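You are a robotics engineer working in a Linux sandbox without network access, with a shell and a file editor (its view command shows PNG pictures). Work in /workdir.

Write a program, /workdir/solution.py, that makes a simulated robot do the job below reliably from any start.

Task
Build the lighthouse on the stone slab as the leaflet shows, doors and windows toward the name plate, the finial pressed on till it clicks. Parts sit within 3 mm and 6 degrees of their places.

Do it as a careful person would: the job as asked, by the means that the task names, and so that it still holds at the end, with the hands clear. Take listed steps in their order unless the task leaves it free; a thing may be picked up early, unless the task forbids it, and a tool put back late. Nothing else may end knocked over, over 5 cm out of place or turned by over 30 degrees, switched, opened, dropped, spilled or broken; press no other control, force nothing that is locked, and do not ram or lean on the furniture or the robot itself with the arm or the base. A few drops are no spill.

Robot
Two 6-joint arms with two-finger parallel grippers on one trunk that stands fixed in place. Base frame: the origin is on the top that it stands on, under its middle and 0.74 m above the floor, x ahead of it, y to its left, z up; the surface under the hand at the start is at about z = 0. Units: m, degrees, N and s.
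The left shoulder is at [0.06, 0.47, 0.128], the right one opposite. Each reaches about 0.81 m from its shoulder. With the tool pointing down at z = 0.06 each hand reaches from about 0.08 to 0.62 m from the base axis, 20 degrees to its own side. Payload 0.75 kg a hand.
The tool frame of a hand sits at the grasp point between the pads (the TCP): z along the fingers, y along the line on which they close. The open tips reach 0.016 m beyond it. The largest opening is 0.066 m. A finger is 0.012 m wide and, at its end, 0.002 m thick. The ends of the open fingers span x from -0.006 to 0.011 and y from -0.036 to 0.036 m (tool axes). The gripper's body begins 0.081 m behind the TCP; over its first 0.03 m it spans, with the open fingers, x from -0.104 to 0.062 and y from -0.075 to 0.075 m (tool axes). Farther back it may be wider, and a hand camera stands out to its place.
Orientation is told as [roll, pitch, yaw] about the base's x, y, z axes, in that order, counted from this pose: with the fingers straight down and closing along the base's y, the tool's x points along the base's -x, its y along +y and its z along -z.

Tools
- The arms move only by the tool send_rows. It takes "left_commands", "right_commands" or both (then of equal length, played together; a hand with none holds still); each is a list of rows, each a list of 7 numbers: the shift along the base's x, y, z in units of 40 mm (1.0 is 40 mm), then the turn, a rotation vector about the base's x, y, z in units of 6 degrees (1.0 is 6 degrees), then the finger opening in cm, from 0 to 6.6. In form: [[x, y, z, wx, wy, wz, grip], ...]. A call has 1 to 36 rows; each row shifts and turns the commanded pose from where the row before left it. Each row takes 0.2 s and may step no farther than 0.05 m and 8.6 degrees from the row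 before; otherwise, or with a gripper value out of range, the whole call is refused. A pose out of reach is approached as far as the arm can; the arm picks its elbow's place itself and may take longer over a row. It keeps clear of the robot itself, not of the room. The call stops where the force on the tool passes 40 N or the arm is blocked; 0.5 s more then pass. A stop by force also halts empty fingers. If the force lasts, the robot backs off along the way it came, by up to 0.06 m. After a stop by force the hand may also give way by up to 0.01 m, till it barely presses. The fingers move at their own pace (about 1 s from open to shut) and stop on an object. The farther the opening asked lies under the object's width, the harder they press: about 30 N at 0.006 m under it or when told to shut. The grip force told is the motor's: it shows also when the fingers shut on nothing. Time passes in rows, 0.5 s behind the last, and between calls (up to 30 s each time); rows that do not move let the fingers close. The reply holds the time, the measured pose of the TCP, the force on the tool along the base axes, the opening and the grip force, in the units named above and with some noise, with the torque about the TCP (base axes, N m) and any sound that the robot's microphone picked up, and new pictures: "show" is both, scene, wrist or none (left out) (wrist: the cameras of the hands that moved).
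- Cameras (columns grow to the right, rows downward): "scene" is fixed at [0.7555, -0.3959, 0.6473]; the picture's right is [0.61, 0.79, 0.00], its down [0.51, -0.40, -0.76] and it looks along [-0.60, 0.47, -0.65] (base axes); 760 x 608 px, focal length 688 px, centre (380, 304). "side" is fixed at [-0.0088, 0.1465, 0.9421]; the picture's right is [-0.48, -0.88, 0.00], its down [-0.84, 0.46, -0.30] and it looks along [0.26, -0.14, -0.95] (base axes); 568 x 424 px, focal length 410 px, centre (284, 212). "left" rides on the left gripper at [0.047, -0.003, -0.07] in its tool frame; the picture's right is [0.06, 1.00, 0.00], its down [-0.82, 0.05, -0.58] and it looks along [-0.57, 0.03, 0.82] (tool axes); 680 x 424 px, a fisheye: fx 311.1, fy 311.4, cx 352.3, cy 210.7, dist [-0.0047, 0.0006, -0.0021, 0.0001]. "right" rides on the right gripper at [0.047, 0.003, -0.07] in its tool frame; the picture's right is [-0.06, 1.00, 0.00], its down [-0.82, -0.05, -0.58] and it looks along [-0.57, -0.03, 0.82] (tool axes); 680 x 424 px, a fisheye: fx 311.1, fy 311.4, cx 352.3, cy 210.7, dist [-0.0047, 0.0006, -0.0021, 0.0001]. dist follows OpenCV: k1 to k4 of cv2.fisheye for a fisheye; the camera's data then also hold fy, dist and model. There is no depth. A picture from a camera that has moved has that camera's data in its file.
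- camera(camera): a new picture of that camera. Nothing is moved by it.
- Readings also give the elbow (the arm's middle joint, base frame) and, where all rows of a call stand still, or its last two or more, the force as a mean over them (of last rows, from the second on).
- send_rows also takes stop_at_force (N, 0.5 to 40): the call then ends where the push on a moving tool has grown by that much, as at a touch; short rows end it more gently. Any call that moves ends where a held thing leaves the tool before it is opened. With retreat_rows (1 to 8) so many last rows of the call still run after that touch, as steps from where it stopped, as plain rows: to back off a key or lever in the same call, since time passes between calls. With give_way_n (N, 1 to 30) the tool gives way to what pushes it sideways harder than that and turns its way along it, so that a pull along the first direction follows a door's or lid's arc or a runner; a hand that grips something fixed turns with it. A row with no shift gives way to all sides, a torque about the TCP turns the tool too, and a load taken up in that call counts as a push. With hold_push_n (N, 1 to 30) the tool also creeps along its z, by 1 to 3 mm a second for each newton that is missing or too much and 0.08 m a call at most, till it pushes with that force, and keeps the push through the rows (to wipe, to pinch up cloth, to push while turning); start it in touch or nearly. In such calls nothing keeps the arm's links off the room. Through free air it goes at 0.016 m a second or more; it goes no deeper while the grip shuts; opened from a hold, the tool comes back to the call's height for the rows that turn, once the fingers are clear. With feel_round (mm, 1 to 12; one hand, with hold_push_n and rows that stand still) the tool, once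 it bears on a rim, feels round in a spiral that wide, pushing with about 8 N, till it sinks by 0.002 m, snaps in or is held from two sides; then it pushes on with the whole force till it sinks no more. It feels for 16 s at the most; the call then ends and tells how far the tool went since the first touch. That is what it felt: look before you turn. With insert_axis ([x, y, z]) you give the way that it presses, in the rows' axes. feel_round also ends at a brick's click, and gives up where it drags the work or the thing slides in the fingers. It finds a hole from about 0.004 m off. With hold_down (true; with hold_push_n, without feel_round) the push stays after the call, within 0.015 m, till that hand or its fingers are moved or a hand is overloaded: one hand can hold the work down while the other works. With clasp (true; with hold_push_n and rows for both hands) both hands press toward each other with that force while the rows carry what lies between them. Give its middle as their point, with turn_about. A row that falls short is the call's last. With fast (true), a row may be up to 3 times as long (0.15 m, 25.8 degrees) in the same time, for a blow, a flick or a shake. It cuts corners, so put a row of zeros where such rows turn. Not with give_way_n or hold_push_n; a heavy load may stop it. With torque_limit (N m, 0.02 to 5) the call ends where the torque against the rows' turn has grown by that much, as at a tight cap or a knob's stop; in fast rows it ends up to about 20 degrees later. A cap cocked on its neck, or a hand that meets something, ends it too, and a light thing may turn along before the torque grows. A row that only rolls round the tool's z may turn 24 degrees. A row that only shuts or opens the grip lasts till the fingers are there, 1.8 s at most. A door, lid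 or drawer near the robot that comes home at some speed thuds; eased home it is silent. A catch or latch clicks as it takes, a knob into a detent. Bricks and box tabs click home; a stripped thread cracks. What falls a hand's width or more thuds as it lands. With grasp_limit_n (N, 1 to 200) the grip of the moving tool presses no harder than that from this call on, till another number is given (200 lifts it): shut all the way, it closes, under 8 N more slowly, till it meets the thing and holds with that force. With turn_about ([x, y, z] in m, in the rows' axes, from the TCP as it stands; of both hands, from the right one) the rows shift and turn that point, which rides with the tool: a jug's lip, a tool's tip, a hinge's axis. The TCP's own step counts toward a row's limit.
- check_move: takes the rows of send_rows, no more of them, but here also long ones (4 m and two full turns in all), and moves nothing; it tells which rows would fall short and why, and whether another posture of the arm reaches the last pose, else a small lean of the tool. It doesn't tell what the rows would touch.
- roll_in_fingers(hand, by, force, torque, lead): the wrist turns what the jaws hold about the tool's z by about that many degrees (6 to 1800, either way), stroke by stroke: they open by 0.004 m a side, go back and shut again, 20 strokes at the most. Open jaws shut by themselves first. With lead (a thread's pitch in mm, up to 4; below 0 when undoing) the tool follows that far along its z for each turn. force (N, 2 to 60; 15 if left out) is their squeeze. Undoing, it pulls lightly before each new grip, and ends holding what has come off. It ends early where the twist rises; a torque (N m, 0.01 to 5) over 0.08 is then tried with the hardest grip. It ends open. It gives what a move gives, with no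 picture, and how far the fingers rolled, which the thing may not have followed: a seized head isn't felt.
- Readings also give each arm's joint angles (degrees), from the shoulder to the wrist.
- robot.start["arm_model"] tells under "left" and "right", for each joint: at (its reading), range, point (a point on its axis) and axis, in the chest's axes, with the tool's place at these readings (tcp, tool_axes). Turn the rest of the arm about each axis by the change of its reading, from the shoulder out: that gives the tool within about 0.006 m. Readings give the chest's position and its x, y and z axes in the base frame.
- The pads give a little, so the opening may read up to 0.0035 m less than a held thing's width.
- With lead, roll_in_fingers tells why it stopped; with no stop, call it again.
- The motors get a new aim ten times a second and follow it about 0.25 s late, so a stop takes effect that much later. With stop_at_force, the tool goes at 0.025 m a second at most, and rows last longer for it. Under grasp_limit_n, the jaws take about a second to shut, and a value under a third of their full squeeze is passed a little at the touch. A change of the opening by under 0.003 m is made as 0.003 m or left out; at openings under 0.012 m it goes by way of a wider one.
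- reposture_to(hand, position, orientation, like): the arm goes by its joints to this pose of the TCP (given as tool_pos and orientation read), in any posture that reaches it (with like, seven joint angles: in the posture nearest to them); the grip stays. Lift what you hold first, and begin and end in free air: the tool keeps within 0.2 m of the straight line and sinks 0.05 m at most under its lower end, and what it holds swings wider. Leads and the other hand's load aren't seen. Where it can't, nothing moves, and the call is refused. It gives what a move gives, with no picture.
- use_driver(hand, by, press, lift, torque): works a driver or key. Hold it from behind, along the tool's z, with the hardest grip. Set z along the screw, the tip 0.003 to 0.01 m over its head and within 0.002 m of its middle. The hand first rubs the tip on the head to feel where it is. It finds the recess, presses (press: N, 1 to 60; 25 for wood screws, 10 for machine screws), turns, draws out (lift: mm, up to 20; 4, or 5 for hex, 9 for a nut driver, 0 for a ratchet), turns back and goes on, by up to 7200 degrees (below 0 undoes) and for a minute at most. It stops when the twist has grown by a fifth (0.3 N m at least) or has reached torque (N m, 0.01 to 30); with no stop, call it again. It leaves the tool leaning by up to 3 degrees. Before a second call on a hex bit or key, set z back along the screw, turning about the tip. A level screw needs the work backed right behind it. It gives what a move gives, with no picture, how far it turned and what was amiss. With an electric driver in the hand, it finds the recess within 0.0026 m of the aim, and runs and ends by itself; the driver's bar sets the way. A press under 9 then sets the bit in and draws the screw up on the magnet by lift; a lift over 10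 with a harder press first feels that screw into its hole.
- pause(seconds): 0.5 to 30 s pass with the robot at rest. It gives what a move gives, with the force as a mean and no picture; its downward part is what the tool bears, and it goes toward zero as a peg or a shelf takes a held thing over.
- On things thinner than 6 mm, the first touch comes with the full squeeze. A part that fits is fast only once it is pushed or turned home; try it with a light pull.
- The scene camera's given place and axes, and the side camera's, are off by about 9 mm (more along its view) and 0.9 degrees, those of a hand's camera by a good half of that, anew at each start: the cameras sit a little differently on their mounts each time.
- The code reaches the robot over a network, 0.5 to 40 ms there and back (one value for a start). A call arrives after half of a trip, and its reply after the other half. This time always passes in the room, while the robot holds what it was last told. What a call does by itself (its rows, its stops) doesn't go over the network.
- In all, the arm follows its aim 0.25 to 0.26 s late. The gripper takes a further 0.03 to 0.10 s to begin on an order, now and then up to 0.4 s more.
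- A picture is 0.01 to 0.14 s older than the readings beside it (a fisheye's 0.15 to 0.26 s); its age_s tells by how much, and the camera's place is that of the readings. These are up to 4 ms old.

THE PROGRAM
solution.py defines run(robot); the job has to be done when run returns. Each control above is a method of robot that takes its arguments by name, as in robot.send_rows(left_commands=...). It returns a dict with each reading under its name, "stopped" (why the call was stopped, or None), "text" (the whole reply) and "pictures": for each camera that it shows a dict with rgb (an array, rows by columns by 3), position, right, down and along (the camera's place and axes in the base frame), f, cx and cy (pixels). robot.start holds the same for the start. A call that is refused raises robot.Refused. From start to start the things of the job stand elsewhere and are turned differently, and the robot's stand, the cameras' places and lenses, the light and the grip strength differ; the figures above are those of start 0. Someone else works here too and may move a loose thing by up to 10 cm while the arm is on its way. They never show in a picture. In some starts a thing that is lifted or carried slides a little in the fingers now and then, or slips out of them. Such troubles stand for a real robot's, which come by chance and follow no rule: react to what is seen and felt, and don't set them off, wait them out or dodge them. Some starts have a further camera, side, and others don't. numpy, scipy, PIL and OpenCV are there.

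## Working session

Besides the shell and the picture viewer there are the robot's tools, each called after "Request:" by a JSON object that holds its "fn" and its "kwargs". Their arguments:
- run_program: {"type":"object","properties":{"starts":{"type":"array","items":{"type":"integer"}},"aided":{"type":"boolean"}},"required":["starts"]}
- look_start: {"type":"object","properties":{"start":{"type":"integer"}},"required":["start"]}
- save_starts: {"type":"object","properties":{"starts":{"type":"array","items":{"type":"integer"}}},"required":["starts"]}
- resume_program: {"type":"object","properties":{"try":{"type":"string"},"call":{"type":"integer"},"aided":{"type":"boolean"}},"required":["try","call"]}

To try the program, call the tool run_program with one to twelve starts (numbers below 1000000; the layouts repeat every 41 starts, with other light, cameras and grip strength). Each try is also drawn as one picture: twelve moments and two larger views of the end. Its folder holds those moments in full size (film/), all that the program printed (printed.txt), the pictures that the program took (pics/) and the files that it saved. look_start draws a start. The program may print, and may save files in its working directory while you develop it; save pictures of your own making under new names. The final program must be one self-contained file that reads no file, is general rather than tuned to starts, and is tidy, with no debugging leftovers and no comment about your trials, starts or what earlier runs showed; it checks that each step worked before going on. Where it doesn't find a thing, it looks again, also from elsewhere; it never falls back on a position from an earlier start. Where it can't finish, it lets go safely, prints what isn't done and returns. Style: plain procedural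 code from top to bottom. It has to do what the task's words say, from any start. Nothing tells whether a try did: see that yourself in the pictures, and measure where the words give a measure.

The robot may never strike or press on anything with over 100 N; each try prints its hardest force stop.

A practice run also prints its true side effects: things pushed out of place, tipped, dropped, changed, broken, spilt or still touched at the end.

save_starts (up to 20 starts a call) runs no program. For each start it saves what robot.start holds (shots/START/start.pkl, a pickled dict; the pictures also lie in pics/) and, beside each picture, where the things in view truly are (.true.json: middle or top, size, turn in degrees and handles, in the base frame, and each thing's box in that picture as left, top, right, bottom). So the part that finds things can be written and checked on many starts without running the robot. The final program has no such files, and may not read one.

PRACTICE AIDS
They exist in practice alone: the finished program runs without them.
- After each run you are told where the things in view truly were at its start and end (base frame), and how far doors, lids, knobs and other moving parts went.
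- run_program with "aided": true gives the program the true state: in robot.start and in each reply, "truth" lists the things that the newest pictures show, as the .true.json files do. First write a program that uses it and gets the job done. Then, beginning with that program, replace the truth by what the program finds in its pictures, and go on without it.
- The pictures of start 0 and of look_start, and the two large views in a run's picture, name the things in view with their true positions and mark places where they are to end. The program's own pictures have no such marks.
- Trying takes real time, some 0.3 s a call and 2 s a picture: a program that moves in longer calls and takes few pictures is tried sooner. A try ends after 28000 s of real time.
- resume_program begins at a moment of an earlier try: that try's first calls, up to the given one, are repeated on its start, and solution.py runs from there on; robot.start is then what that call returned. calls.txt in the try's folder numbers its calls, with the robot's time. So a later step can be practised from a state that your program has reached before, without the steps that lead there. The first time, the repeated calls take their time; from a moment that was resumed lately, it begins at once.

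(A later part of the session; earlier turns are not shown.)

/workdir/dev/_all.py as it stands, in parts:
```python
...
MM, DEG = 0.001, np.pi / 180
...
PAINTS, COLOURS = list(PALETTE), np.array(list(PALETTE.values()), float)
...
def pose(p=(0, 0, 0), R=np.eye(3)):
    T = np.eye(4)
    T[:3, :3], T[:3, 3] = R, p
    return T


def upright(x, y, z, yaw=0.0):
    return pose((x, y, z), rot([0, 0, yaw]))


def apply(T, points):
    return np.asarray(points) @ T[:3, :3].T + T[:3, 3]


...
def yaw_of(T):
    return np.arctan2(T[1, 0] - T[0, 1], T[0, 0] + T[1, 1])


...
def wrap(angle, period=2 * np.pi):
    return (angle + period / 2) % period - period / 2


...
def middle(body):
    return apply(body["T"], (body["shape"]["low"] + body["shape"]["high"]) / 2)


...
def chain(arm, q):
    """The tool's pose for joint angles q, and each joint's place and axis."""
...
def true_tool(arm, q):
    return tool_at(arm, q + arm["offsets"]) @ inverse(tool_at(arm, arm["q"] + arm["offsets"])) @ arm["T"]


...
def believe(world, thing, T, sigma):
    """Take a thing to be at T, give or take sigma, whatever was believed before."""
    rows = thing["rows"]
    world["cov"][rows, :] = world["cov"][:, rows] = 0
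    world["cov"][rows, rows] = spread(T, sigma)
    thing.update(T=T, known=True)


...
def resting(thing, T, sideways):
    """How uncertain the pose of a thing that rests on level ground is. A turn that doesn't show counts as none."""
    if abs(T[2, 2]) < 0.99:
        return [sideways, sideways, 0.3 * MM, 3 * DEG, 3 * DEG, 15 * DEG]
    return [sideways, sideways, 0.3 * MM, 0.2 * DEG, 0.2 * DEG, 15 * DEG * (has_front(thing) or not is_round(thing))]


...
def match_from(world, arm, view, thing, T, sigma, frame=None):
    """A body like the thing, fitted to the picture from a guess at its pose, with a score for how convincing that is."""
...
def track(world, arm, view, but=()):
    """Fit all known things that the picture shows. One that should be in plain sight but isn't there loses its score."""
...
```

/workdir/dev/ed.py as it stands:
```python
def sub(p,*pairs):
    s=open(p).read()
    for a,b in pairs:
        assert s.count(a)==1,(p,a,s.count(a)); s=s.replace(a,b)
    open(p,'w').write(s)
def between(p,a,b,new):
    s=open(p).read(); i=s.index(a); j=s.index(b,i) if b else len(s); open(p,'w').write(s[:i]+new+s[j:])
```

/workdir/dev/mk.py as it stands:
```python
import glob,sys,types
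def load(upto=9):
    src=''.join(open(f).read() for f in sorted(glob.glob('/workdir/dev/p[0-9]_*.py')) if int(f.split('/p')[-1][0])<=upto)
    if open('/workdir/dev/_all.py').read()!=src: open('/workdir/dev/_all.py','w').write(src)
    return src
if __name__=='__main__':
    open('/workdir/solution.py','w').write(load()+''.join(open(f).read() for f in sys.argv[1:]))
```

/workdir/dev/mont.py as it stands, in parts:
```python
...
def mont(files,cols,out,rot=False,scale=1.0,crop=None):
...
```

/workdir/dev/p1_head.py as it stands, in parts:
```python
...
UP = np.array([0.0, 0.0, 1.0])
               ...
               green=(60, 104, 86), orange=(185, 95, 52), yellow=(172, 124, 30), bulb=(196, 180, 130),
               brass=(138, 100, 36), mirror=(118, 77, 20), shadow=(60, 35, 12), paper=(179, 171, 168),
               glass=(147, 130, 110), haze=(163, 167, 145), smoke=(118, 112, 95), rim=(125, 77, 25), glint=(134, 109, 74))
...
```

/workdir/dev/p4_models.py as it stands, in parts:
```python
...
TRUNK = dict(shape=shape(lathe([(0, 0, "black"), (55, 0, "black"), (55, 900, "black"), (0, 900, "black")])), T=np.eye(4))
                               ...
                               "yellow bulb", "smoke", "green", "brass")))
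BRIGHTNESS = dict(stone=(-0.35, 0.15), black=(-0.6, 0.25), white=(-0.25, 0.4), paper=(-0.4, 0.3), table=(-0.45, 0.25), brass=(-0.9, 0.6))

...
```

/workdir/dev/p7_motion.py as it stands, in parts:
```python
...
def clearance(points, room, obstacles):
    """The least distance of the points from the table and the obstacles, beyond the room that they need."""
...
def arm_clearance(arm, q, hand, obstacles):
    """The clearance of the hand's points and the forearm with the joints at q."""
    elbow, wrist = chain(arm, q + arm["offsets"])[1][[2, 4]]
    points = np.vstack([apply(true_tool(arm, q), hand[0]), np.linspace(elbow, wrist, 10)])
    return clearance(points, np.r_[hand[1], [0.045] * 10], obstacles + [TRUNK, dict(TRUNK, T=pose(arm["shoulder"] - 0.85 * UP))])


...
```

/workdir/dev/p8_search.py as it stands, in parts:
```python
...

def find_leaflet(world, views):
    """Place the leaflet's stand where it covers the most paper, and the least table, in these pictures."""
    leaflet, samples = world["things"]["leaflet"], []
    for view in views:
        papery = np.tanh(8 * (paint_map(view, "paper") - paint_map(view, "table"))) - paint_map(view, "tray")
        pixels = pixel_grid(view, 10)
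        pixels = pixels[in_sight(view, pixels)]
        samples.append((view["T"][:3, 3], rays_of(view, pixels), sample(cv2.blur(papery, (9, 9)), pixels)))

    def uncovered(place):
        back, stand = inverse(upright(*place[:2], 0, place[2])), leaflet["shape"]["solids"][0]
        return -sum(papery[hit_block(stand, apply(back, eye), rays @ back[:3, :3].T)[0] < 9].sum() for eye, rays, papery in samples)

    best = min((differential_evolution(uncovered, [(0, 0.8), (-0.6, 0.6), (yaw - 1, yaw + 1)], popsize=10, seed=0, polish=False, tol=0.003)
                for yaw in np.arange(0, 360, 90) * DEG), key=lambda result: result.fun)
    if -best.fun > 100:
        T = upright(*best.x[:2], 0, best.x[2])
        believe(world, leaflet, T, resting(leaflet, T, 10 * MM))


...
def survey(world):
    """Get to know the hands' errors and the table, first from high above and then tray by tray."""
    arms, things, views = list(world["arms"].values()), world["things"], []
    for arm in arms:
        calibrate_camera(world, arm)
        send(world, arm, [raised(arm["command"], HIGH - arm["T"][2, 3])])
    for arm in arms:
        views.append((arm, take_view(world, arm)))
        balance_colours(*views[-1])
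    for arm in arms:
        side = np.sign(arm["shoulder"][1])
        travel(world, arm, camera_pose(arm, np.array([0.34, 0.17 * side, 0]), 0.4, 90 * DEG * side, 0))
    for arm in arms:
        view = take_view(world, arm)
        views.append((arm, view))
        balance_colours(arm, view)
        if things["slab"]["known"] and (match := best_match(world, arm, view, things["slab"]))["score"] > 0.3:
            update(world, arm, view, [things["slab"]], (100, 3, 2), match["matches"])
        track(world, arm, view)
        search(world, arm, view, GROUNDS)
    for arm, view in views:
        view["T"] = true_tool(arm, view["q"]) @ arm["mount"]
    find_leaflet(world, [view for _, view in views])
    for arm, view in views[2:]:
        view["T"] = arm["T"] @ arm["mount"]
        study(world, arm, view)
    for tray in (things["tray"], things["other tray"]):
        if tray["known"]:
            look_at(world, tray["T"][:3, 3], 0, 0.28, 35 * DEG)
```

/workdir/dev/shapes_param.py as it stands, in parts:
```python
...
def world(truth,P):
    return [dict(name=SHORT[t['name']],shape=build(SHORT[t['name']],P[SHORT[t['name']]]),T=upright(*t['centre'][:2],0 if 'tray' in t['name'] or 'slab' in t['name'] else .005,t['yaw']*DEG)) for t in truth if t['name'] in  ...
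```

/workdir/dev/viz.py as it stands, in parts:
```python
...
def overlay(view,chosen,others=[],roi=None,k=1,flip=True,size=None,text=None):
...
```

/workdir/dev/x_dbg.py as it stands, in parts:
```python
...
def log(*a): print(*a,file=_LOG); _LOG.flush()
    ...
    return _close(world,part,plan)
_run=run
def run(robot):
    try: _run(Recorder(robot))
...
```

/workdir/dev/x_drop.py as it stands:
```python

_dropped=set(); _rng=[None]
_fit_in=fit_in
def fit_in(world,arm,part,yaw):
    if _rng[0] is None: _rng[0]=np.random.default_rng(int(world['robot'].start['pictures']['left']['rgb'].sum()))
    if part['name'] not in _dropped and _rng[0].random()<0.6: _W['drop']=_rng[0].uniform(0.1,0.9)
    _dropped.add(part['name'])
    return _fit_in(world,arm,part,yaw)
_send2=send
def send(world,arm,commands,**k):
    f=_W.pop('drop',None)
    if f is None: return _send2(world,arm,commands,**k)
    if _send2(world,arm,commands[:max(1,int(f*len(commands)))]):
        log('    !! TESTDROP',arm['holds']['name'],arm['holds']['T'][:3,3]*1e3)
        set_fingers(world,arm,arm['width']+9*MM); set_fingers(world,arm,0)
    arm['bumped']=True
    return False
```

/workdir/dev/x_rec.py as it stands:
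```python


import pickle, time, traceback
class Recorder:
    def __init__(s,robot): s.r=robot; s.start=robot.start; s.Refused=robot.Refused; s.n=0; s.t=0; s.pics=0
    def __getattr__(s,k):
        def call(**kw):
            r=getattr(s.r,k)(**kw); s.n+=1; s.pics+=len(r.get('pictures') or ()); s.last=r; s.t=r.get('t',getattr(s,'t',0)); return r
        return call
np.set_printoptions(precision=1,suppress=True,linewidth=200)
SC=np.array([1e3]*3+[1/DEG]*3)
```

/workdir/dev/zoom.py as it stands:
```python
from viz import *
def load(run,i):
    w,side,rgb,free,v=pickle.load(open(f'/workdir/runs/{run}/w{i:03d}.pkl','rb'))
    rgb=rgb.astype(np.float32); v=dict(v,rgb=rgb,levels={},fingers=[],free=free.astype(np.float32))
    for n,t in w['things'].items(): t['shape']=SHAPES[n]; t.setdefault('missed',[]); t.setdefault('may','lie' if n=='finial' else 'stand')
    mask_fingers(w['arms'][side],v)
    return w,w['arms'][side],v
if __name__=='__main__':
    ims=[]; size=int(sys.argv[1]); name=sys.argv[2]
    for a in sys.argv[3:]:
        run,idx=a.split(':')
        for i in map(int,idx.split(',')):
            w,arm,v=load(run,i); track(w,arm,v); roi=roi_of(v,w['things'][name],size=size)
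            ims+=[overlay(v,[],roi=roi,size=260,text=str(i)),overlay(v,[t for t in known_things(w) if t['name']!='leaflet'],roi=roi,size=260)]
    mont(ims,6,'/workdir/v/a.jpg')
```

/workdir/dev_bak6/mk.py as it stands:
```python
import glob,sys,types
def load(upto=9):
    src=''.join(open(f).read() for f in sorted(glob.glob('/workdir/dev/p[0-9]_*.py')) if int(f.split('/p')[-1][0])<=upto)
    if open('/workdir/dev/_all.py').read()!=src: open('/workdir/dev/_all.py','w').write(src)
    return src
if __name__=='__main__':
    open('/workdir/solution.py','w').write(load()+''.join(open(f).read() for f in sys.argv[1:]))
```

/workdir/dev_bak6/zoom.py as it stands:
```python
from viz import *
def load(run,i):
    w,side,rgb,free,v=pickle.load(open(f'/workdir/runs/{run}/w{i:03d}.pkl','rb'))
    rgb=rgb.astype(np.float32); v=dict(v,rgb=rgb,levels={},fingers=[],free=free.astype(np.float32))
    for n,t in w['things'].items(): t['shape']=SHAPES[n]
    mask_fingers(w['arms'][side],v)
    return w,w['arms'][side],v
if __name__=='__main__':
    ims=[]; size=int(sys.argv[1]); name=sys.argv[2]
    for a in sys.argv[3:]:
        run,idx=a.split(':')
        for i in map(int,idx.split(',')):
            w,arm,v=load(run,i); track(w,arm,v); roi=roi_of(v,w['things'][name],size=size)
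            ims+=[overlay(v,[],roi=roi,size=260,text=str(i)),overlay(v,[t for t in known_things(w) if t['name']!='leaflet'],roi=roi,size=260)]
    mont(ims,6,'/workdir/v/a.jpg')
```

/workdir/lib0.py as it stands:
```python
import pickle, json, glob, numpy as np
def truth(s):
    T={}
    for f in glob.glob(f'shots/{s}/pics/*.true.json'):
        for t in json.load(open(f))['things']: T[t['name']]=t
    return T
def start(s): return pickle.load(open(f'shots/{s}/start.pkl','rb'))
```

View /workdir/v/a.jpg

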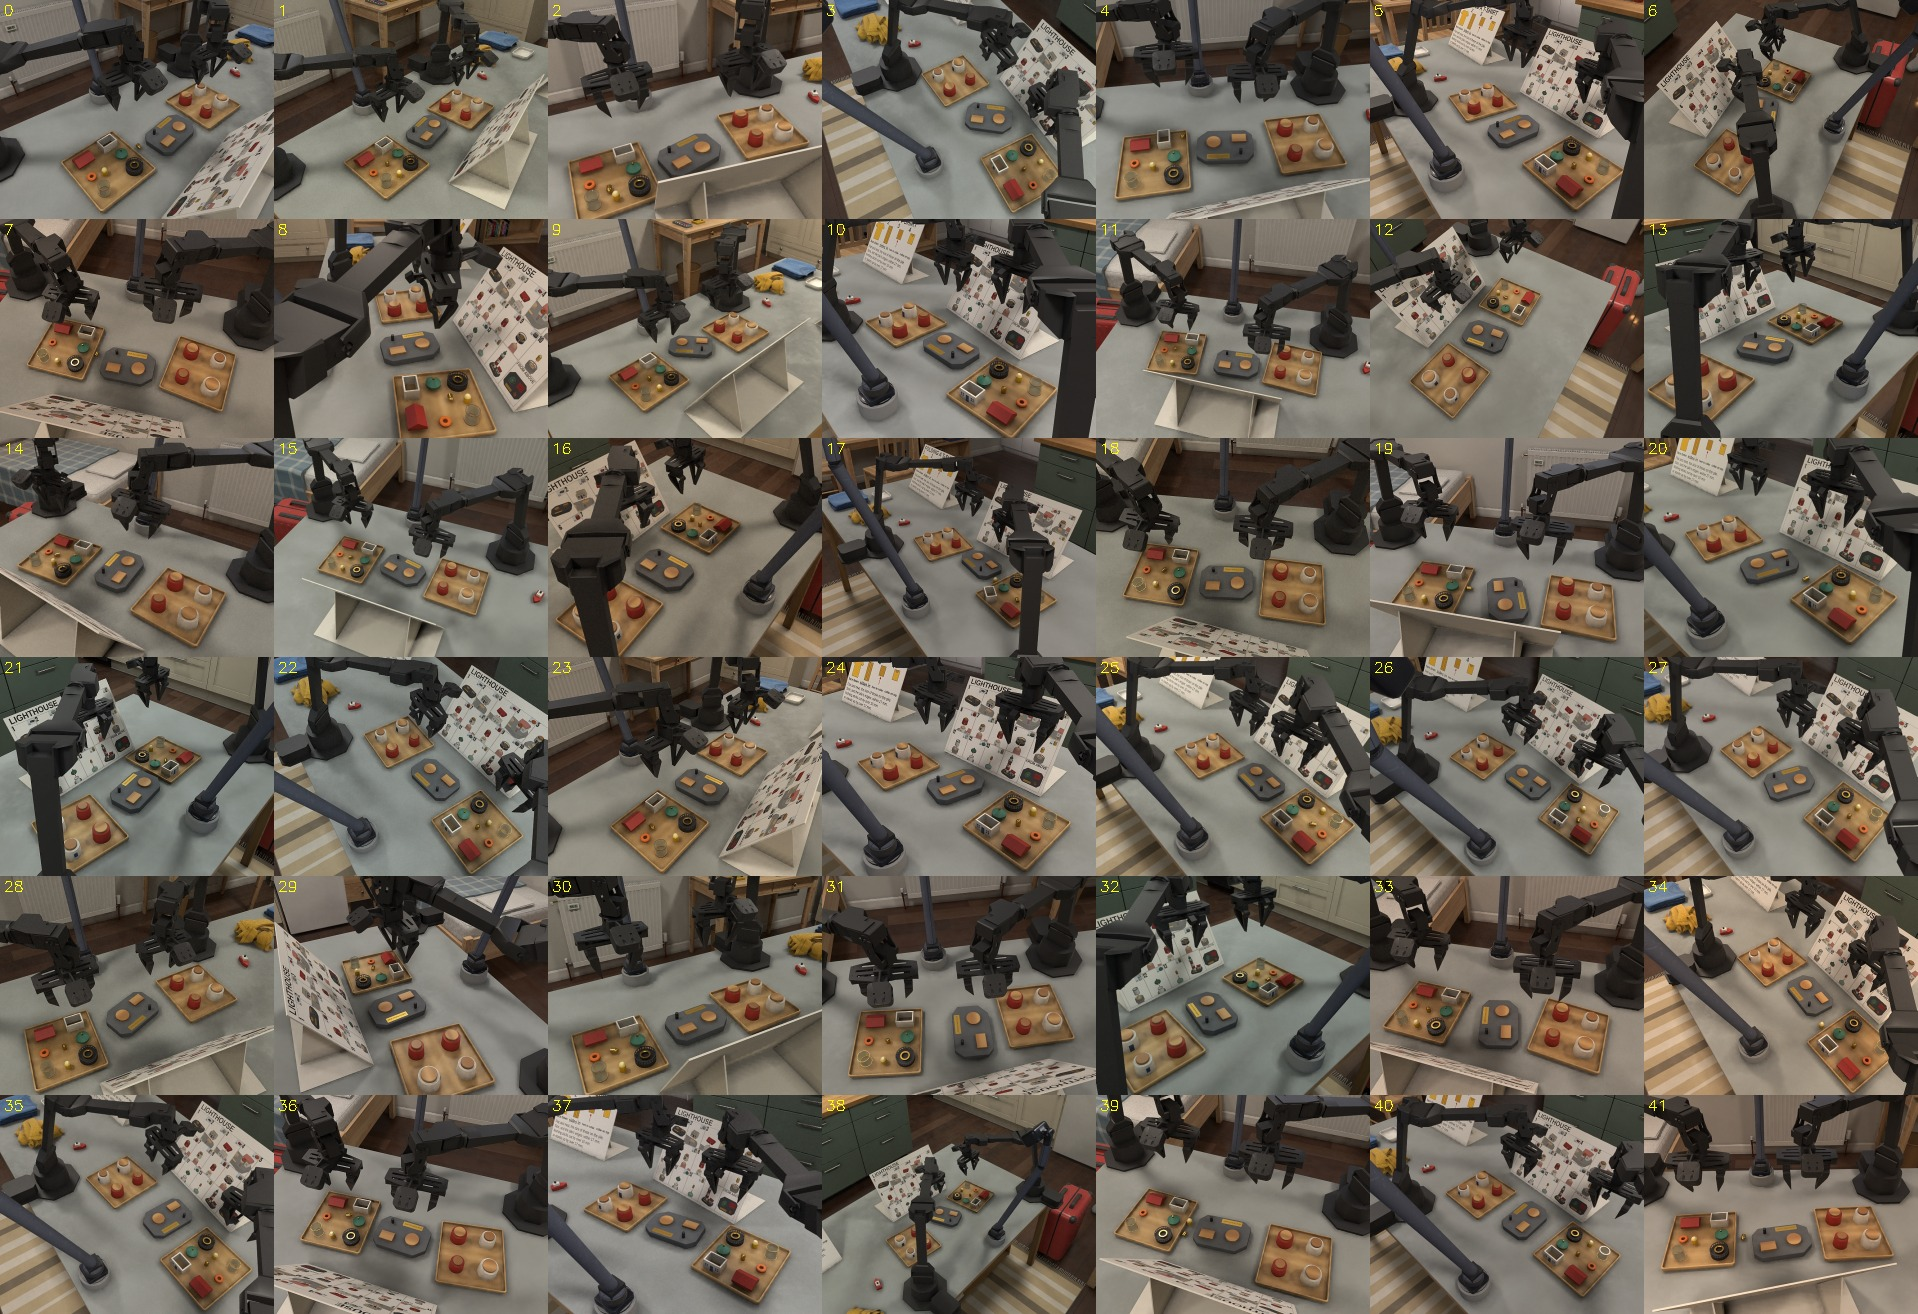

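```bash
cd /workdir/dev && export OMP_NUM_THREADS=1 && cat > t_leaf.py <<'E'
from zoom import *
import _all,sys,glob; sys.path.insert(0,'/workdir')
import os; os.chdir('/workdir')
import lib0
_all.COLOURS[PAINTS.index('paper')]=(222,212,208)
ims=[]
for d in sorted(glob.glob('runs/02[3478]_start*')):
    r=d.split('/')[1]; s=int(r.split('start')[1])%41
    w4,_,_=load(r,4); lf=w4['things']['leaflet']
    t=[t for t in lib0.truth(s).values() if 'leaflet' in t['name']][0]
    err=lambda T: f"{((T[:2,3]-t['centre'][:2])*1e3).round()} {wrap(yaw_of(T)/DEG-t['yaw'],360):.1f}"
    out=r+' '+err(lf['T']); T=lf['T']
    for i in (0,1):
        w,arm,v=load(r,i); track(w,arm,v)
        m=match_from(w,arm,v,w['things']['leaflet'],lf['T'],resting(lf,T,20*MM))
        sl=w['things']['slab']; ts=[t for t in lib0.truth(s).values() if 'slab' in t['name']][0]
        out+=f" | {err(m['T'])} {m['support']:.2f}/{m['edges']} slab{((sl['T'][:2,3]-ts['centre'][:2])*1e3).round()}"
        if len(ims)<12: ims.append(overlay(v,[m],text=r,k=1.6))
    print(out)
mont([cv2.resize(i,None,fx=.6,fy=.6,interpolation=cv2.INTER_AREA) for i in ims[2:8]],3,'/workdir/v/a.jpg')
E
python3 t_leaf.py
```

```text
023_start101 [114. -30.] -48.4 | [118. -26.] -50.2 0.18/35 slab[0. 2.] | [106. -38.] -50.1 0.10/76 slab[2. 1.]
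023_start12 [-15.  -1.] 5.1 | [-12. -15.] 5.7 0.18/70 slab[-1.  2.] | [-1.  0.] 0.2 0.57/73 slab[-1.  0.]
023_start39 [ 7. -6.] -0.7 | [ 9. -2.] 2.2 0.35/56 slab[-1.  0.] | [25. -4.] -2.3 0.39/51 slab[0. 0.]
023_start4 [11. -4.] -0.5 | [12.  1.] 3.1 0.33/67 slab[ 4. -3.] | [ 9. -4.] 5.6 0.29/47 slab[ 4. -3.]
023_start43 [ 5. -3.] 0.1 | [-2.  9.] 6.6 0.29/32 slab[-3.  2.] | [ 2. -0.] 4.4 0.26/39 slab[-3.  2.]
023_start7 [19. -7.] -2.3 | [ 2. -9.] 0.3 0.70/35 slab[ 1. -2.] | [9. 0.] 4.6 0.37/57 slab[-0. -1.]
024_start10 [11. -3.] 0.3 | [ 11. -12.] 4.0 0.27/82 slab[ 2. -3.] | [18. -9.] -1.8 0.29/60 slab[-2. -6.]
024_start11 [17.  0.] -0.2 | [6. 2.] 1.9 0.58/66 slab[ 4. -5.] | [14. -1.] 7.8 0.19/71 slab[ 4. -5.]
024_start12 [-4.  2.] 1.3 | [-13. -17.] 6.1 0.17/73 slab[-1.  2.] | [1. 1.] 0.6 0.52/55 slab[1. 1.]
024_start3 [ 8. -0.] 1.2 | [-4.  5.] -0.1 0.72/33 slab[-4.  5.] | [ 1. 21.] 3.2 0.25/57 slab[-4.  5.]
024_start4 [10. -3.] -0.0 | [13.  1.] 3.1 0.32/70 slab[ 5. -2.] | [10. -4.] 5.4 0.28/49 slab[ 5. -2.]
024_start6 [10. -5.] -3.4 | [ 4. -5.] -2.9 0.68/61 slab[3. 8.] | [16. -7.] 0.8 0.30/87 slab[3. 7.]
024_start8 [ 6. -2.] 1.5 | [-2.  5.] 2.6 0.76/42 slab[-4. -7.] | [ 1. -3.] 3.0 0.67/31 slab[-4. -7.]
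024_start9 [18. -2.] 1.8 | [6. 4.] 0.6 0.68/55 slab[5. 2.] | [ 9. 21.] 4.6 0.27/54 slab[5. 2.]
027_start1013 [17. -0.] 3.6 | [2. 1.] 0.4 0.73/49 slab[2. 0.] | [ 9. 17.] 3.7 0.31/49 slab[2. 0.]
027_start12 [-17.  -3.] 5.9 | [-13. -17.] 5.9 0.17/73 slab[-1.  0.] | [-1. -0.] 0.3 0.55/76 slab[-2. -0.]
027_start2014 [11. -4.] -1.1 | [0. 2.] 6.2 0.29/44 slab[-1. -7.] | [ 1. -0.] 1.3 0.71/39 slab[-0. -7.]
027_start3028 [26. -9.] 0.8 | [ 11. -23.] 1.5 0.75/35 slab[-332.  -46.] | [ 5. -7.] 5.0 0.32/35 slab[-332.  -46.]
027_start4 [13. -4.] -1.1 | [13.  1.] 3.1 0.33/66 slab[ 5. -2.] | [10. -4.] 5.6 0.29/48 slab[ 5. -2.]
027_start4021 [20. -2.] -1.1 | [-5.  5.] -0.2 0.73/35 slab[-4.  6.] | [ 2. 21.] 3.1 0.26/58 slab[-3.  6.]
027_start5019 [12. -1.] 0.8 | [6. 3.] 0.5 0.77/38 slab[5. 1.] | [8. 3.] 0.6 0.76/33 slab[6. 1.]
027_start6020 [19. -6.] 3.7 | [ 0. -5.] -0.2 0.53/76 slab[-0. -5.] | [ 4. -9.] 6.2 0.19/58 slab[-2. -6.]
028_start1013 [16. -2.] 3.4 | [ 0. -1.] 0.2 0.74/49 slab[ 1. -0.] | [ 7. 17.] 4.0 0.31/48 slab[ 1. -0.]
028_start12 [-17.  -5.] 5.9 | [-13. -17.] 5.9 0.16/73 slab[-2. -0.] | [-2. -1.] 0.3 0.54/76 slab[-2. -1.]
```

View /workdir/v/a.jpg

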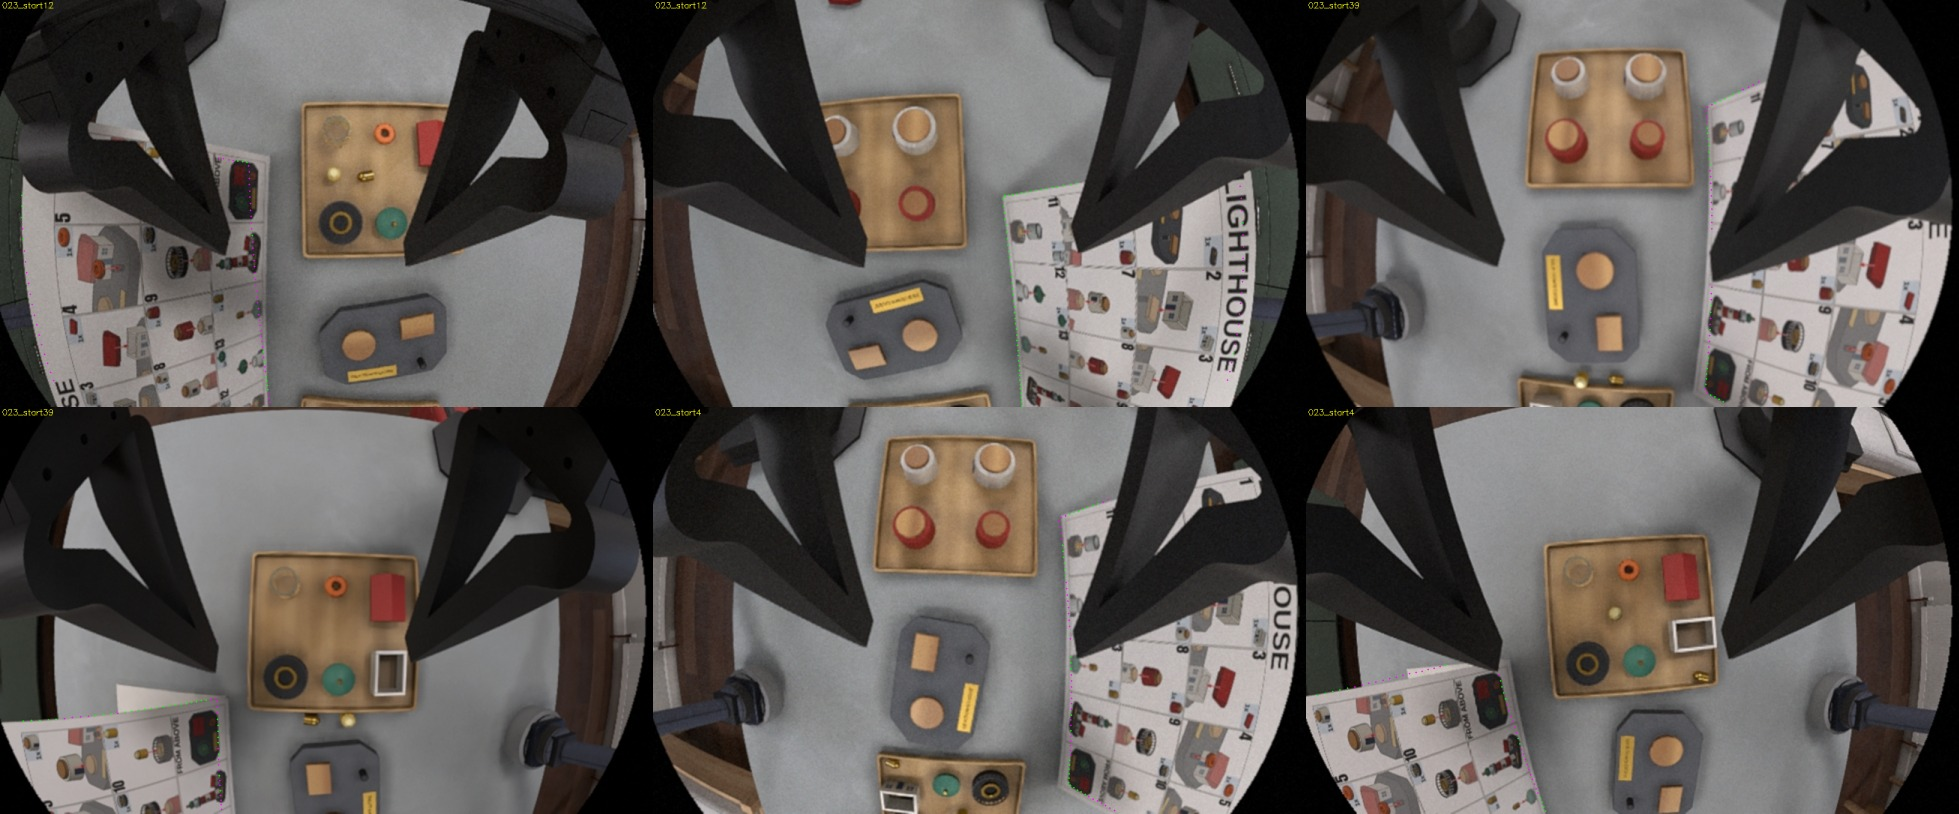

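```bash
cd /workdir/dev && export OMP_NUM_THREADS=1 && cat > t_leaf.py <<'E'
from zoom import *
import _all,sys,glob,time; sys.path.insert(0,'/workdir')
import os; os.chdir('/workdir')
import lib0
_all.COLOURS[PAINTS.index('paper')]=(222,212,208)
for d in sorted(glob.glob('runs/02[3478]_start*')):
    r=d.split('/')[1]; s=int(r.split('start')[1])%41
    w4,_,_=load(r,4); lf=w4['things']['leaflet']
    t=[t for t in lib0.truth(s).values() if 'leaflet' in t['name']][0]
    err=lambda T: f"{((T[:2,3]-t['centre'][:2])*1e3).round()} {wrap(yaw_of(T)/DEG-t['yaw'],360):.1f}"
    out=r+' '+err(lf['T']); T=lf['T']; t0=time.time()
    for i in (0,1):
        w,arm,v=load(r,i); track(w,arm,v)
        m=max((match_from(w,arm,v,lf,T@pose((dx*MM,dy*MM,0)),resting(lf,T,12*MM)) for dx in (-12,12) for dy in (0,-15,-30)),key=lambda m:m['support'])
        sl=w['things']['slab']; ts=[t for t in lib0.truth(s).values() if 'slab' in t['name']][0]
        out+=f" | {err(m['T'])} {m['support']:.2f}/{m['edges']} {m['score']:.2f}"
    print(out,f"slab{((sl['T'][:2,3]-ts['centre'][:2])*1e3).round()} {time.time()-t0:.1f}")
E
python3 t_leaf.py
```

```text
023_start101 [114. -30.] -48.4 | [118. -21.] -46.9 0.20/34 0.06 | [ 89. -14.] -42.3 0.14/70 0.07 slab[2. 1.] 0.7
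023_start12 [-15.  -1.] 5.1 | [ -7. -14.] 3.6 0.24/71 0.13 | [-1.  0.] 0.2 0.58/73 0.29 slab[-1.  0.] 0.8
023_start39 [ 7. -6.] -0.7 | [ 1. -5.] -0.8 0.66/59 0.40 | [ 2. -6.] -0.5 0.54/53 0.29 slab[0. 0.] 0.8
023_start4 [11. -4.] -0.5 | [ 5. -3.] -0.0 0.67/67 0.44 | [ 6. -4.] 0.1 0.62/53 0.31 slab[ 4. -3.] 0.8
023_start43 [ 5. -3.] 0.1 | [ -4. -14.] -0.1 0.64/27 0.10 | [-3. -3.] -0.0 0.56/48 0.18 slab[-3.  2.] 0.8
023_start7 [19. -7.] -2.3 | [2. 2.] 0.4 0.76/38 0.17 | [2. 0.] 0.4 0.65/52 0.34 slab[-0. -1.] 0.9
024_start10 [11. -3.] 0.3 | [ 3. -9.] 0.2 0.45/87 0.39 | [-2. -9.] -0.0 0.40/64 0.27 slab[-2. -6.] 0.8
024_start11 [17.  0.] -0.2 | [6. 2.] 1.9 0.58/66 0.27 | [6. 2.] 1.9 0.44/78 0.25 slab[ 4. -5.] 0.6
024_start12 [-4.  2.] 1.3 | [-9. -1.] 3.9 0.25/76 0.14 | [1. 1.] 0.6 0.52/55 0.20 slab[1. 1.] 0.7
024_start3 [ 8. -0.] 1.2 | [-4.  5.] -0.1 0.72/34 0.13 | [ 1. 21.] 3.2 0.25/57 0.11 slab[-4.  5.] 0.5
024_start4 [10. -3.] -0.0 | [13.  1.] 3.1 0.32/70 0.23 | [ 9. -4.] 6.3 0.33/68 0.20 slab[ 5. -2.] 0.7
024_start6 [10. -5.] -3.4 | [ 4. -5.] -2.9 0.68/61 0.45 | [ 5. -7.] -2.8 0.54/90 0.44 slab[3. 7.] 0.7
024_start8 [ 6. -2.] 1.5 | [-2.  5.] 2.6 0.76/42 0.16 | [-0.  5.] 3.0 0.71/30 0.11 slab[-4. -7.] 0.5
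024_start9 [18. -2.] 1.8 | [6. 4.] 0.6 0.68/55 0.29 | [7. 2.] 0.6 0.50/56 0.19 slab[5. 2.] 0.6
027_start1013 [17. -0.] 3.6 | [2. 1.] 0.4 0.73/49 0.21 | [3. 0.] 0.4 0.66/53 0.27 slab[2. 0.] 0.7
027_start12 [-17.  -3.] 5.9 | [-9. -1.] 3.8 0.24/76 0.14 | [-1. -0.] 0.3 0.55/76 0.28 slab[-2. -0.] 0.7
027_start2014 [11. -4.] -1.1 | [-0. -0.] 1.0 0.65/40 0.22 | [1. 0.] 1.3 0.71/39 0.21 slab[-0. -7.] 0.8
027_start3028 [26. -9.] 0.8 | [12. 12.] 1.4 0.78/41 0.19 | [ 1. -7.] 0.2 0.61/48 0.20 slab[-332.  -46.] 0.7
027_start4 [13. -4.] -1.1 | [ 6. -2.] -0.1 0.64/68 0.46 | [10. -4.] 5.6 0.32/53 0.18 slab[ 5. -2.] 1.0
027_start4021 [20. -2.] -1.1 | [-5.  5.] -0.2 0.73/35 0.13 | [ 1. 22.] 3.3 0.26/59 0.10 slab[-3.  6.] 0.9
027_start5019 [12. -1.] 0.8 | [6. 3.] 0.5 0.77/38 0.20 | [8. 3.] 0.6 0.76/33 0.15 slab[6. 1.] 1.0
027_start6020 [19. -6.] 3.7 | [ 0. -5.] -0.2 0.53/76 0.27 | [ 1. 14.] 4.0 0.23/62 0.15 slab[-2. -6.] 0.8
028_start1013 [16. -2.] 3.4 | [ 0. -1.] 0.2 0.74/49 0.25 | [ 2. -0.] 0.3 0.66/53 0.27 slab[ 1. -0.] 0.7
028_start12 [-17.  -5.] 5.9 | [-9. -1.] 3.7 0.24/76 0.13 | [-2. -1.] 0.3 0.54/76 0.28 slab[-2. -1.] 0.8
```

```bash
cd /workdir/dev && export OMP_NUM_THREADS=1 && python3 - <<'E'
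from ed import *
sub('p1_head.py',("paper=(179, 171, 168)","paper=(222, 212, 208)"))
sub('p4_models.py',("paper=(-0.4, 0.3)","paper=(-0.6, 0.1)"))
sub('p8_search.py',('''    """Place the leaflet's stand where it covers the most paper, and the least table, in these pictures."""
    leaflet, samples = world["things"]["leaflet"], []
    for view in views:
''','''    """Place the leaflet's stand where it covers the most paper, and the least table, in these arms' pictures, and then
    fit its outline to the last two."""
    leaflet, samples = world["things"]["leaflet"], []
    for _, view in views:
'''),('''        T = upright(*best.x[:2], 0, best.x[2])
        believe(world, leaflet, T, resting(leaflet, T, 10 * MM))
''','''        rough, sigma = upright(*best.x[:2], 0, best.x[2]), [12 * MM, 12 * MM, 0.3 * MM, 0.2 * DEG, 0.2 * DEG, 3 * DEG]
        fitted = max((match_from(world, arm, view, leaflet, rough @ pose((x * MM, y * MM, 0)), sigma)
                      for arm, view in views[-2:] for x in (-12, 12) for y in (0, -10, -20, -30)),
                     key=lambda match: (match["support"] - 0.35) * match["edges"])
        believe(world, leaflet, fitted["T"] if fitted["support"] > 0.35 else rough, sigma)
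'''),("find_leaflet(world, [view for _, view in views])","find_leaflet(world, views)"))
sub('p7_motion.py',('''    """The clearance of the hand's points and the forearm with the joints at q."""
    elbow, wrist = chain(arm, q + arm["offsets"])[1][[2, 4]]
    points = np.vstack([apply(true_tool(arm, q), hand[0]), np.linspace(elbow, wrist, 10)])
    return clearance(points, np.r_[hand[1], [0.045] * 10], obstacles + [TRUNK, dict(TRUNK, T=pose(arm["shoulder"] - 0.85 * UP))])
''','''    """The clearance of the hand's points, the elbow and the forearm with the joints at q."""
    shoulder, elbow, wrist = chain(arm, q + arm["offsets"])[1][[0, 2, 4]]
    points = np.vstack([apply(true_tool(arm, q), hand[0]), np.linspace(shoulder, elbow, 10)[6:], np.linspace(elbow, wrist, 10)])
    posts = [TRUNK, dict(TRUNK, T=pose(shoulder - 0.85 * UP))]
    return clearance(points, np.r_[hand[1], [0.06] * 4, [0.045] * 10], obstacles + posts)
'''))
E
cat > x_survey.py <<'E'

def build(world,parts):
    out=''
    for n,t in world['things'].items():
        tr=_TRUTH.get(n)
        if not t['known']: out+=f' NO {n};'
        elif tr and (n=='leaflet' or np.linalg.norm((middle(t)-tr['centre'])[:2])>.015): out+=f" {n} {((middle(t)-tr['centre'])[:2]*1e3).round()} {wrap(yaw_of(t['T'])/DEG-tr['yaw'],360):.1f};"
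    print(out); log('RESULT',out)
    raise SystemExit
def park(world,arm,_p=park): _p(world,arm)
_run3=run
def run(robot):
    try: _run3(robot)
    except SystemExit: pass
E
python3 t_plan.py 12 0 20; cd ..; python3 dev/mk.py dev/x_rec.py dev/x_dbg.py dev/x_survey.py
```

```text
12: l5.9/30 l5.7/30 ~l5.5/30>r5.7/30 r5.9/30 r6.0/30 r5.9/30 r6.0/30 l5.8/30 l5.8/30 l5.8/40 l5.7/40 l5.6/40 press 1.8 r 35 33s
0: r5.9/30 r5.8/30 r5.7/30 l6.0/30 l6.0/30 l6.0/30 l6.0/30 r5.7/40 r5.6/40 r5.6/50 l5.8/30 l5.7/30 press 2.6 l 10 28s
20: r5.9/30 r5.8/30 r5.7/30 l5.9/30 l6.0/30 l5.9/30 l6.0/30 r5.8/30 r5.8/30 r5.8/40 r5.7/40 l5.7/40 press 2.7 l 10 29s
```

```bash
cd /workdir && python3 - <<'E'
import sys; sys.path.insert(0,'dev')
from ed import *
import os; os.chdir('dev')
sub('x_dbg.py',('''_run=run
''','''_build=build
def build(world,parts):
    out=''
    for n,t in world['things'].items():
        tr=_TRUTH.get(n)
        if not t['known']: out+=f' !! NO {n};'
        elif tr and (n=='leaflet' or np.linalg.norm((middle(t)-tr['centre'])[:2])>.015): out+=f" {'!!'*int(np.linalg.norm((middle(t)-tr['centre'])[:2])>.015)} {n} {((middle(t)-tr['centre'])[:2]*1e3).round()} {wrap(yaw_of(t['T'])/DEG-tr['yaw'],360):.1f};"
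    log('SURVEY',out)
    return _build(world,parts)
_run=run
'''))
E
python3 dev/mk.py dev/x_rec.py dev/x_dbg.py dev/x_drop.py
```

```text
(no output)
```

Request:
{"fn": "run_program", "kwargs": {"starts": [101,7023,8031,9015], "aided": true}}

```text
start 101: the program ran to its end; ended at 333 s after 95 calls; force stops 0; side effects: none; picture: runs/030_start101/film.png
truly, at the start (base frame, m): stone slab middle [0.344, 0.08, 0.023], turned -162.0 degrees; door drum middle [0.369, 0.354, 0.027], turned -93.0 degrees; wide red drum middle [0.26, 0.264, 0.027], turned -93.0 degrees; window drum middle [0.264, 0.359, 0.027], turned -93.0 degrees; narrow red drum middle [0.365, 0.259, 0.027], turned -93.0 degrees; black gallery middle [0.392, -0.112, 0.017], turned -90.0 degrees; yellow lamp middle [0.4, -0.175, 0.019], turned -90.0 degrees; clear lantern middle [0.395, -0.23, 0.023], turned -90.0 degrees; green dome middle [0.325, -0.11, 0.022], turned -90.0 degrees; white cottage middle [0.262, -0.12, 0.021], turned -90.0 degrees; red roof middle [0.262, -0.215, 0.021], turned -90.0 degrees; orange life ring middle [0.33, -0.23, 0.01], turned -90.0 degrees; brass finial middle [0.316, -0.051, 0.007], turned -82.0 degrees; lantern tray middle [0.33, -0.17, 0.008], turned -90.0 degrees; tower tray middle [0.317, 0.306, 0.008], turned -93.0 degrees; lighthouse leaflet middle [0.577, 0.029, 0.133], turned -90.0 degrees
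truly, at the end (base frame, m): stone slab middle [0.344, 0.08, 0.023], turned -162.0 degrees; door drum middle [0.369, 0.354, 0.027], turned -93.0 degrees; wide red drum middle [0.26, 0.264, 0.027], turned -93.0 degrees; window drum middle [0.264, 0.359, 0.027], turned -93.0 degrees; narrow red drum middle [0.365, 0.259, 0.027], turned -93.0 degrees; black gallery middle [0.392, -0.112, 0.017], turned -90.0 degrees; yellow lamp middle [0.4, -0.175, 0.019], turned -90.0 degrees; clear lantern middle [0.395, -0.23, 0.023], turned -90.0 degrees; green dome middle [0.325, -0.11, 0.022], turned -90.0 degrees; white cottage middle [0.36, -0.035, 0.016], turned -158.0 degrees; red roof middle [0.262, -0.215, 0.021], turned -90.0 degrees; orange life ring middle [0.33, -0.23, 0.01], turned -90.0 degrees; brass finial middle [0.319, -0.051, 0.007], turned -7.0 degrees; tower tray middle [0.317, 0.306, 0.008], turned -93.0 degrees; toy boat middle [0.25, 0.6, 0.018], turned -20.0 degrees; lantern tray middle [0.33, -0.17, 0.008], turned -90.0 degrees
Not done: cottage, roof, life ring, door drum, wide red drum, window drum, narrow red drum, gallery, lamp, lantern, dome, finial
calls/pics 20 cpu 121

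start 7023: the program ran to its end; ended at 187 s after 53 calls; force stops 0; side effects: none; picture: runs/030_start7023/film.png
truly, at the start (base frame, m): stone slab middle [0.446, -0.016, 0.023], turned 11.0 degrees; door drum middle [0.387, -0.281, 0.027], turned 87.0 degrees; wide red drum middle [0.497, -0.192, 0.027], turned 87.0 degrees; window drum middle [0.492, -0.287, 0.027], turned 87.0 degrees; narrow red drum middle [0.392, -0.187, 0.027], turned 87.0 degrees; black gallery middle [0.371, 0.15, 0.017], turned 94.0 degrees; yellow lamp middle [0.359, 0.212, 0.019], turned 94.0 degrees; clear lantern middle [0.36, 0.267, 0.023], turned 94.0 degrees; green dome middle [0.438, 0.153, 0.022], turned 94.0 degrees; white cottage middle [0.5, 0.167, 0.021], turned 94.0 degrees; red roof middle [0.493, 0.262, 0.021], turned 94.0 degrees; orange life ring middle [0.425, 0.272, 0.01], turned 94.0 degrees; brass finial middle [0.4, 0.212, 0.012], turned 14.0 degrees; lighthouse leaflet middle [0.178, 0.021, 0.133], turned 91.0 degrees; lantern tray middle [0.429, 0.212, 0.008], turned 94.0 degrees; tower tray middle [0.44, -0.234, 0.008], turned 87.0 degrees
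truly, at the end (base frame, m): stone slab middle [0.446, -0.016, 0.023], turned 11.0 degrees; door drum middle [0.387, -0.281, 0.027], turned 87.0 degrees; wide red drum middle [0.497, -0.192, 0.027], turned 87.0 degrees; window drum middle [0.492, -0.287, 0.027], turned 87.0 degrees; narrow red drum middle [0.392, -0.187, 0.027], turned 87.0 degrees; black gallery middle [0.371, 0.15, 0.017], turned 94.0 degrees; yellow lamp middle [0.359, 0.212, 0.019], turned 94.0 degrees; clear lantern middle [0.36, 0.267, 0.023], turned 94.0 degrees; green dome middle [0.438, 0.153, 0.022], turned 94.0 degrees; white cottage middle [0.5, 0.167, 0.021], turned 94.0 degrees; red roof middle [0.487, 0.232, 0.021], turned 94.0 degrees; orange life ring middle [0.425, 0.272, 0.01], turned 94.0 degrees; brass finial middle [0.401, 0.209, 0.012], turned -63.0 degrees; toy boat middle [0.5, -0.55, 0.018], turned 160.0 degrees; tower tray middle [0.44, -0.234, 0.008], turned 87.0 degrees; lantern tray middle [0.429, 0.212, 0.008], turned 94.0 degrees
Not done: cottage, roof, life ring, door drum, wide red drum, window drum, narrow red drum, gallery, lamp, lantern, dome, finial
calls/pics 11 cpu 67

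start 8031: the program ran to its end; ended at 1759 s after 969 calls; force stops 0; side effects: none; picture: runs/030_start8031/film.png
truly, at the start (base frame, m): stone slab middle [0.321, 0.059, 0.023], turned -91.0 degrees; door drum middle [0.353, 0.346, 0.027], turned -82.0 degrees; wide red drum middle [0.263, 0.237, 0.027], turned -82.0 degrees; window drum middle [0.249, 0.331, 0.027], turned -82.0 degrees; narrow red drum middle [0.366, 0.252, 0.027], turned -82.0 degrees; black gallery middle [0.378, -0.101, 0.017], turned -86.0 degrees; yellow lamp middle [0.39, -0.163, 0.019], turned -86.0 degrees; clear lantern middle [0.389, -0.218, 0.023], turned -86.0 degrees; green dome middle [0.311, -0.103, 0.022], turned -86.0 degrees; white cottage middle [0.249, -0.118, 0.021], turned -86.0 degrees; red roof middle [0.256, -0.213, 0.021], turned -86.0 degrees; orange life ring middle [0.324, -0.223, 0.01], turned -86.0 degrees; brass finial middle [0.294, -0.149, 0.012], turned -66.0 degrees; lantern tray middle [0.32, -0.163, 0.008], turned -86.0 degrees; tower tray middle [0.31, 0.289, 0.008], turned -82.0 degrees; lighthouse leaflet middle [0.598, 0.017, 0.133], turned -90.0 degrees
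truly, at the end (base frame, m): stone slab middle [0.321, 0.059, 0.023], turned -91.0 degrees; door drum middle [0.33, 0.095, 0.046], turned -93.0 degrees; wide red drum middle [0.33, 0.095, 0.082], turned -82.0 degrees; window drum middle [0.33, 0.095, 0.118], turned -91.0 degrees; narrow red drum middle [0.33, 0.095, 0.154], turned -84.0 degrees; black gallery middle [0.331, 0.095, 0.18], turned -130.0 degrees; yellow lamp middle [0.33, 0.095, 0.195], turned -25.0 degrees; clear lantern middle [0.331, 0.095, 0.199], turned 23.0 degrees; green dome middle [0.331, 0.096, 0.227], turned 39.0 degrees; white cottage middle [0.341, 0.013, 0.04], turned -91.0 degrees; red roof middle [0.341, 0.012, 0.065], turned -91.0 degrees; orange life ring middle [0.283, 0.011, 0.029], turned -85.0 degrees; brass finial middle [0.331, 0.096, 0.247], turned 12.0 degrees; tower tray middle [0.31, 0.289, 0.008], turned -82.0 degrees; toy boat middle [0.25, 0.6, 0.018], turned -20.0 degrees; lantern tray middle [0.32, -0.163, 0.008], turned -86.0 degrees
The lighthouse is built and the finial has clicked.
calls/pics 145 cpu 491

start 9015: the program ran to its end; ended at 2765 s after 1562 calls; force stops 0; side effects: none; picture: runs/030_start9015/film.png
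truly, at the start (base frame, m): stone slab middle [0.321, 0.059, 0.023], turned -91.0 degrees; door drum middle [0.353, 0.346, 0.027], turned -82.0 degrees; wide red drum middle [0.263, 0.237, 0.027], turned -82.0 degrees; window drum middle [0.249, 0.331, 0.027], turned -82.0 degrees; narrow red drum middle [0.366, 0.252, 0.027], turned -82.0 degrees; black gallery middle [0.378, -0.101, 0.017], turned -86.0 degrees; yellow lamp middle [0.39, -0.163, 0.019], turned -86.0 degrees; clear lantern middle [0.389, -0.218, 0.023], turned -86.0 degrees; green dome middle [0.311, -0.103, 0.022], turned -86.0 degrees; white cottage middle [0.249, -0.118, 0.021], turned -86.0 degrees; red roof middle [0.256, -0.213, 0.021], turned -86.0 degrees; orange life ring middle [0.324, -0.223, 0.01], turned -86.0 degrees; brass finial middle [0.294, -0.149, 0.012], turned -66.0 degrees; lantern tray middle [0.32, -0.163, 0.008], turned -86.0 degrees; tower tray middle [0.31, 0.289, 0.008], turned -82.0 degrees; lighthouse leaflet middle [0.598, 0.017, 0.133], turned -90.0 degrees
truly, at the end (base frame, m): stone slab middle [0.32, 0.06, 0.023], turned -91.0 degrees; door drum middle [0.327, 0.097, 0.046], turned -89.0 degrees; wide red drum middle [0.327, 0.097, 0.082], turned -81.0 degrees; window drum middle [0.327, 0.097, 0.118], turned -92.0 degrees; narrow red drum middle [0.327, 0.097, 0.154], turned 30.0 degrees; black gallery middle [0.326, 0.097, 0.18], turned -129.0 degrees; yellow lamp middle [0.326, 0.097, 0.195], turned 43.0 degrees; clear lantern middle [0.326, 0.098, 0.199], turned -114.0 degrees; green dome middle [0.327, 0.098, 0.227], turned -79.0 degrees; white cottage middle [0.342, 0.015, 0.04], turned -91.0 degrees; red roof middle [0.342, 0.015, 0.065],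 turned -90.0 degrees; orange life ring middle [0.283, 0.012, 0.029], turned -87.0 degrees; brass finial middle [0.323, -0.044, 0.007], turned -45.0 degrees; tower tray middle [0.31, 0.289, 0.008], turned -82.0 degrees; toy boat middle [0.25, 0.6, 0.018], turned -20.0 degrees; lantern tray middle [0.318, -0.164, 0.008], turned -85.0 degrees
Not done: finial
calls/pics 235 cpu 889
```

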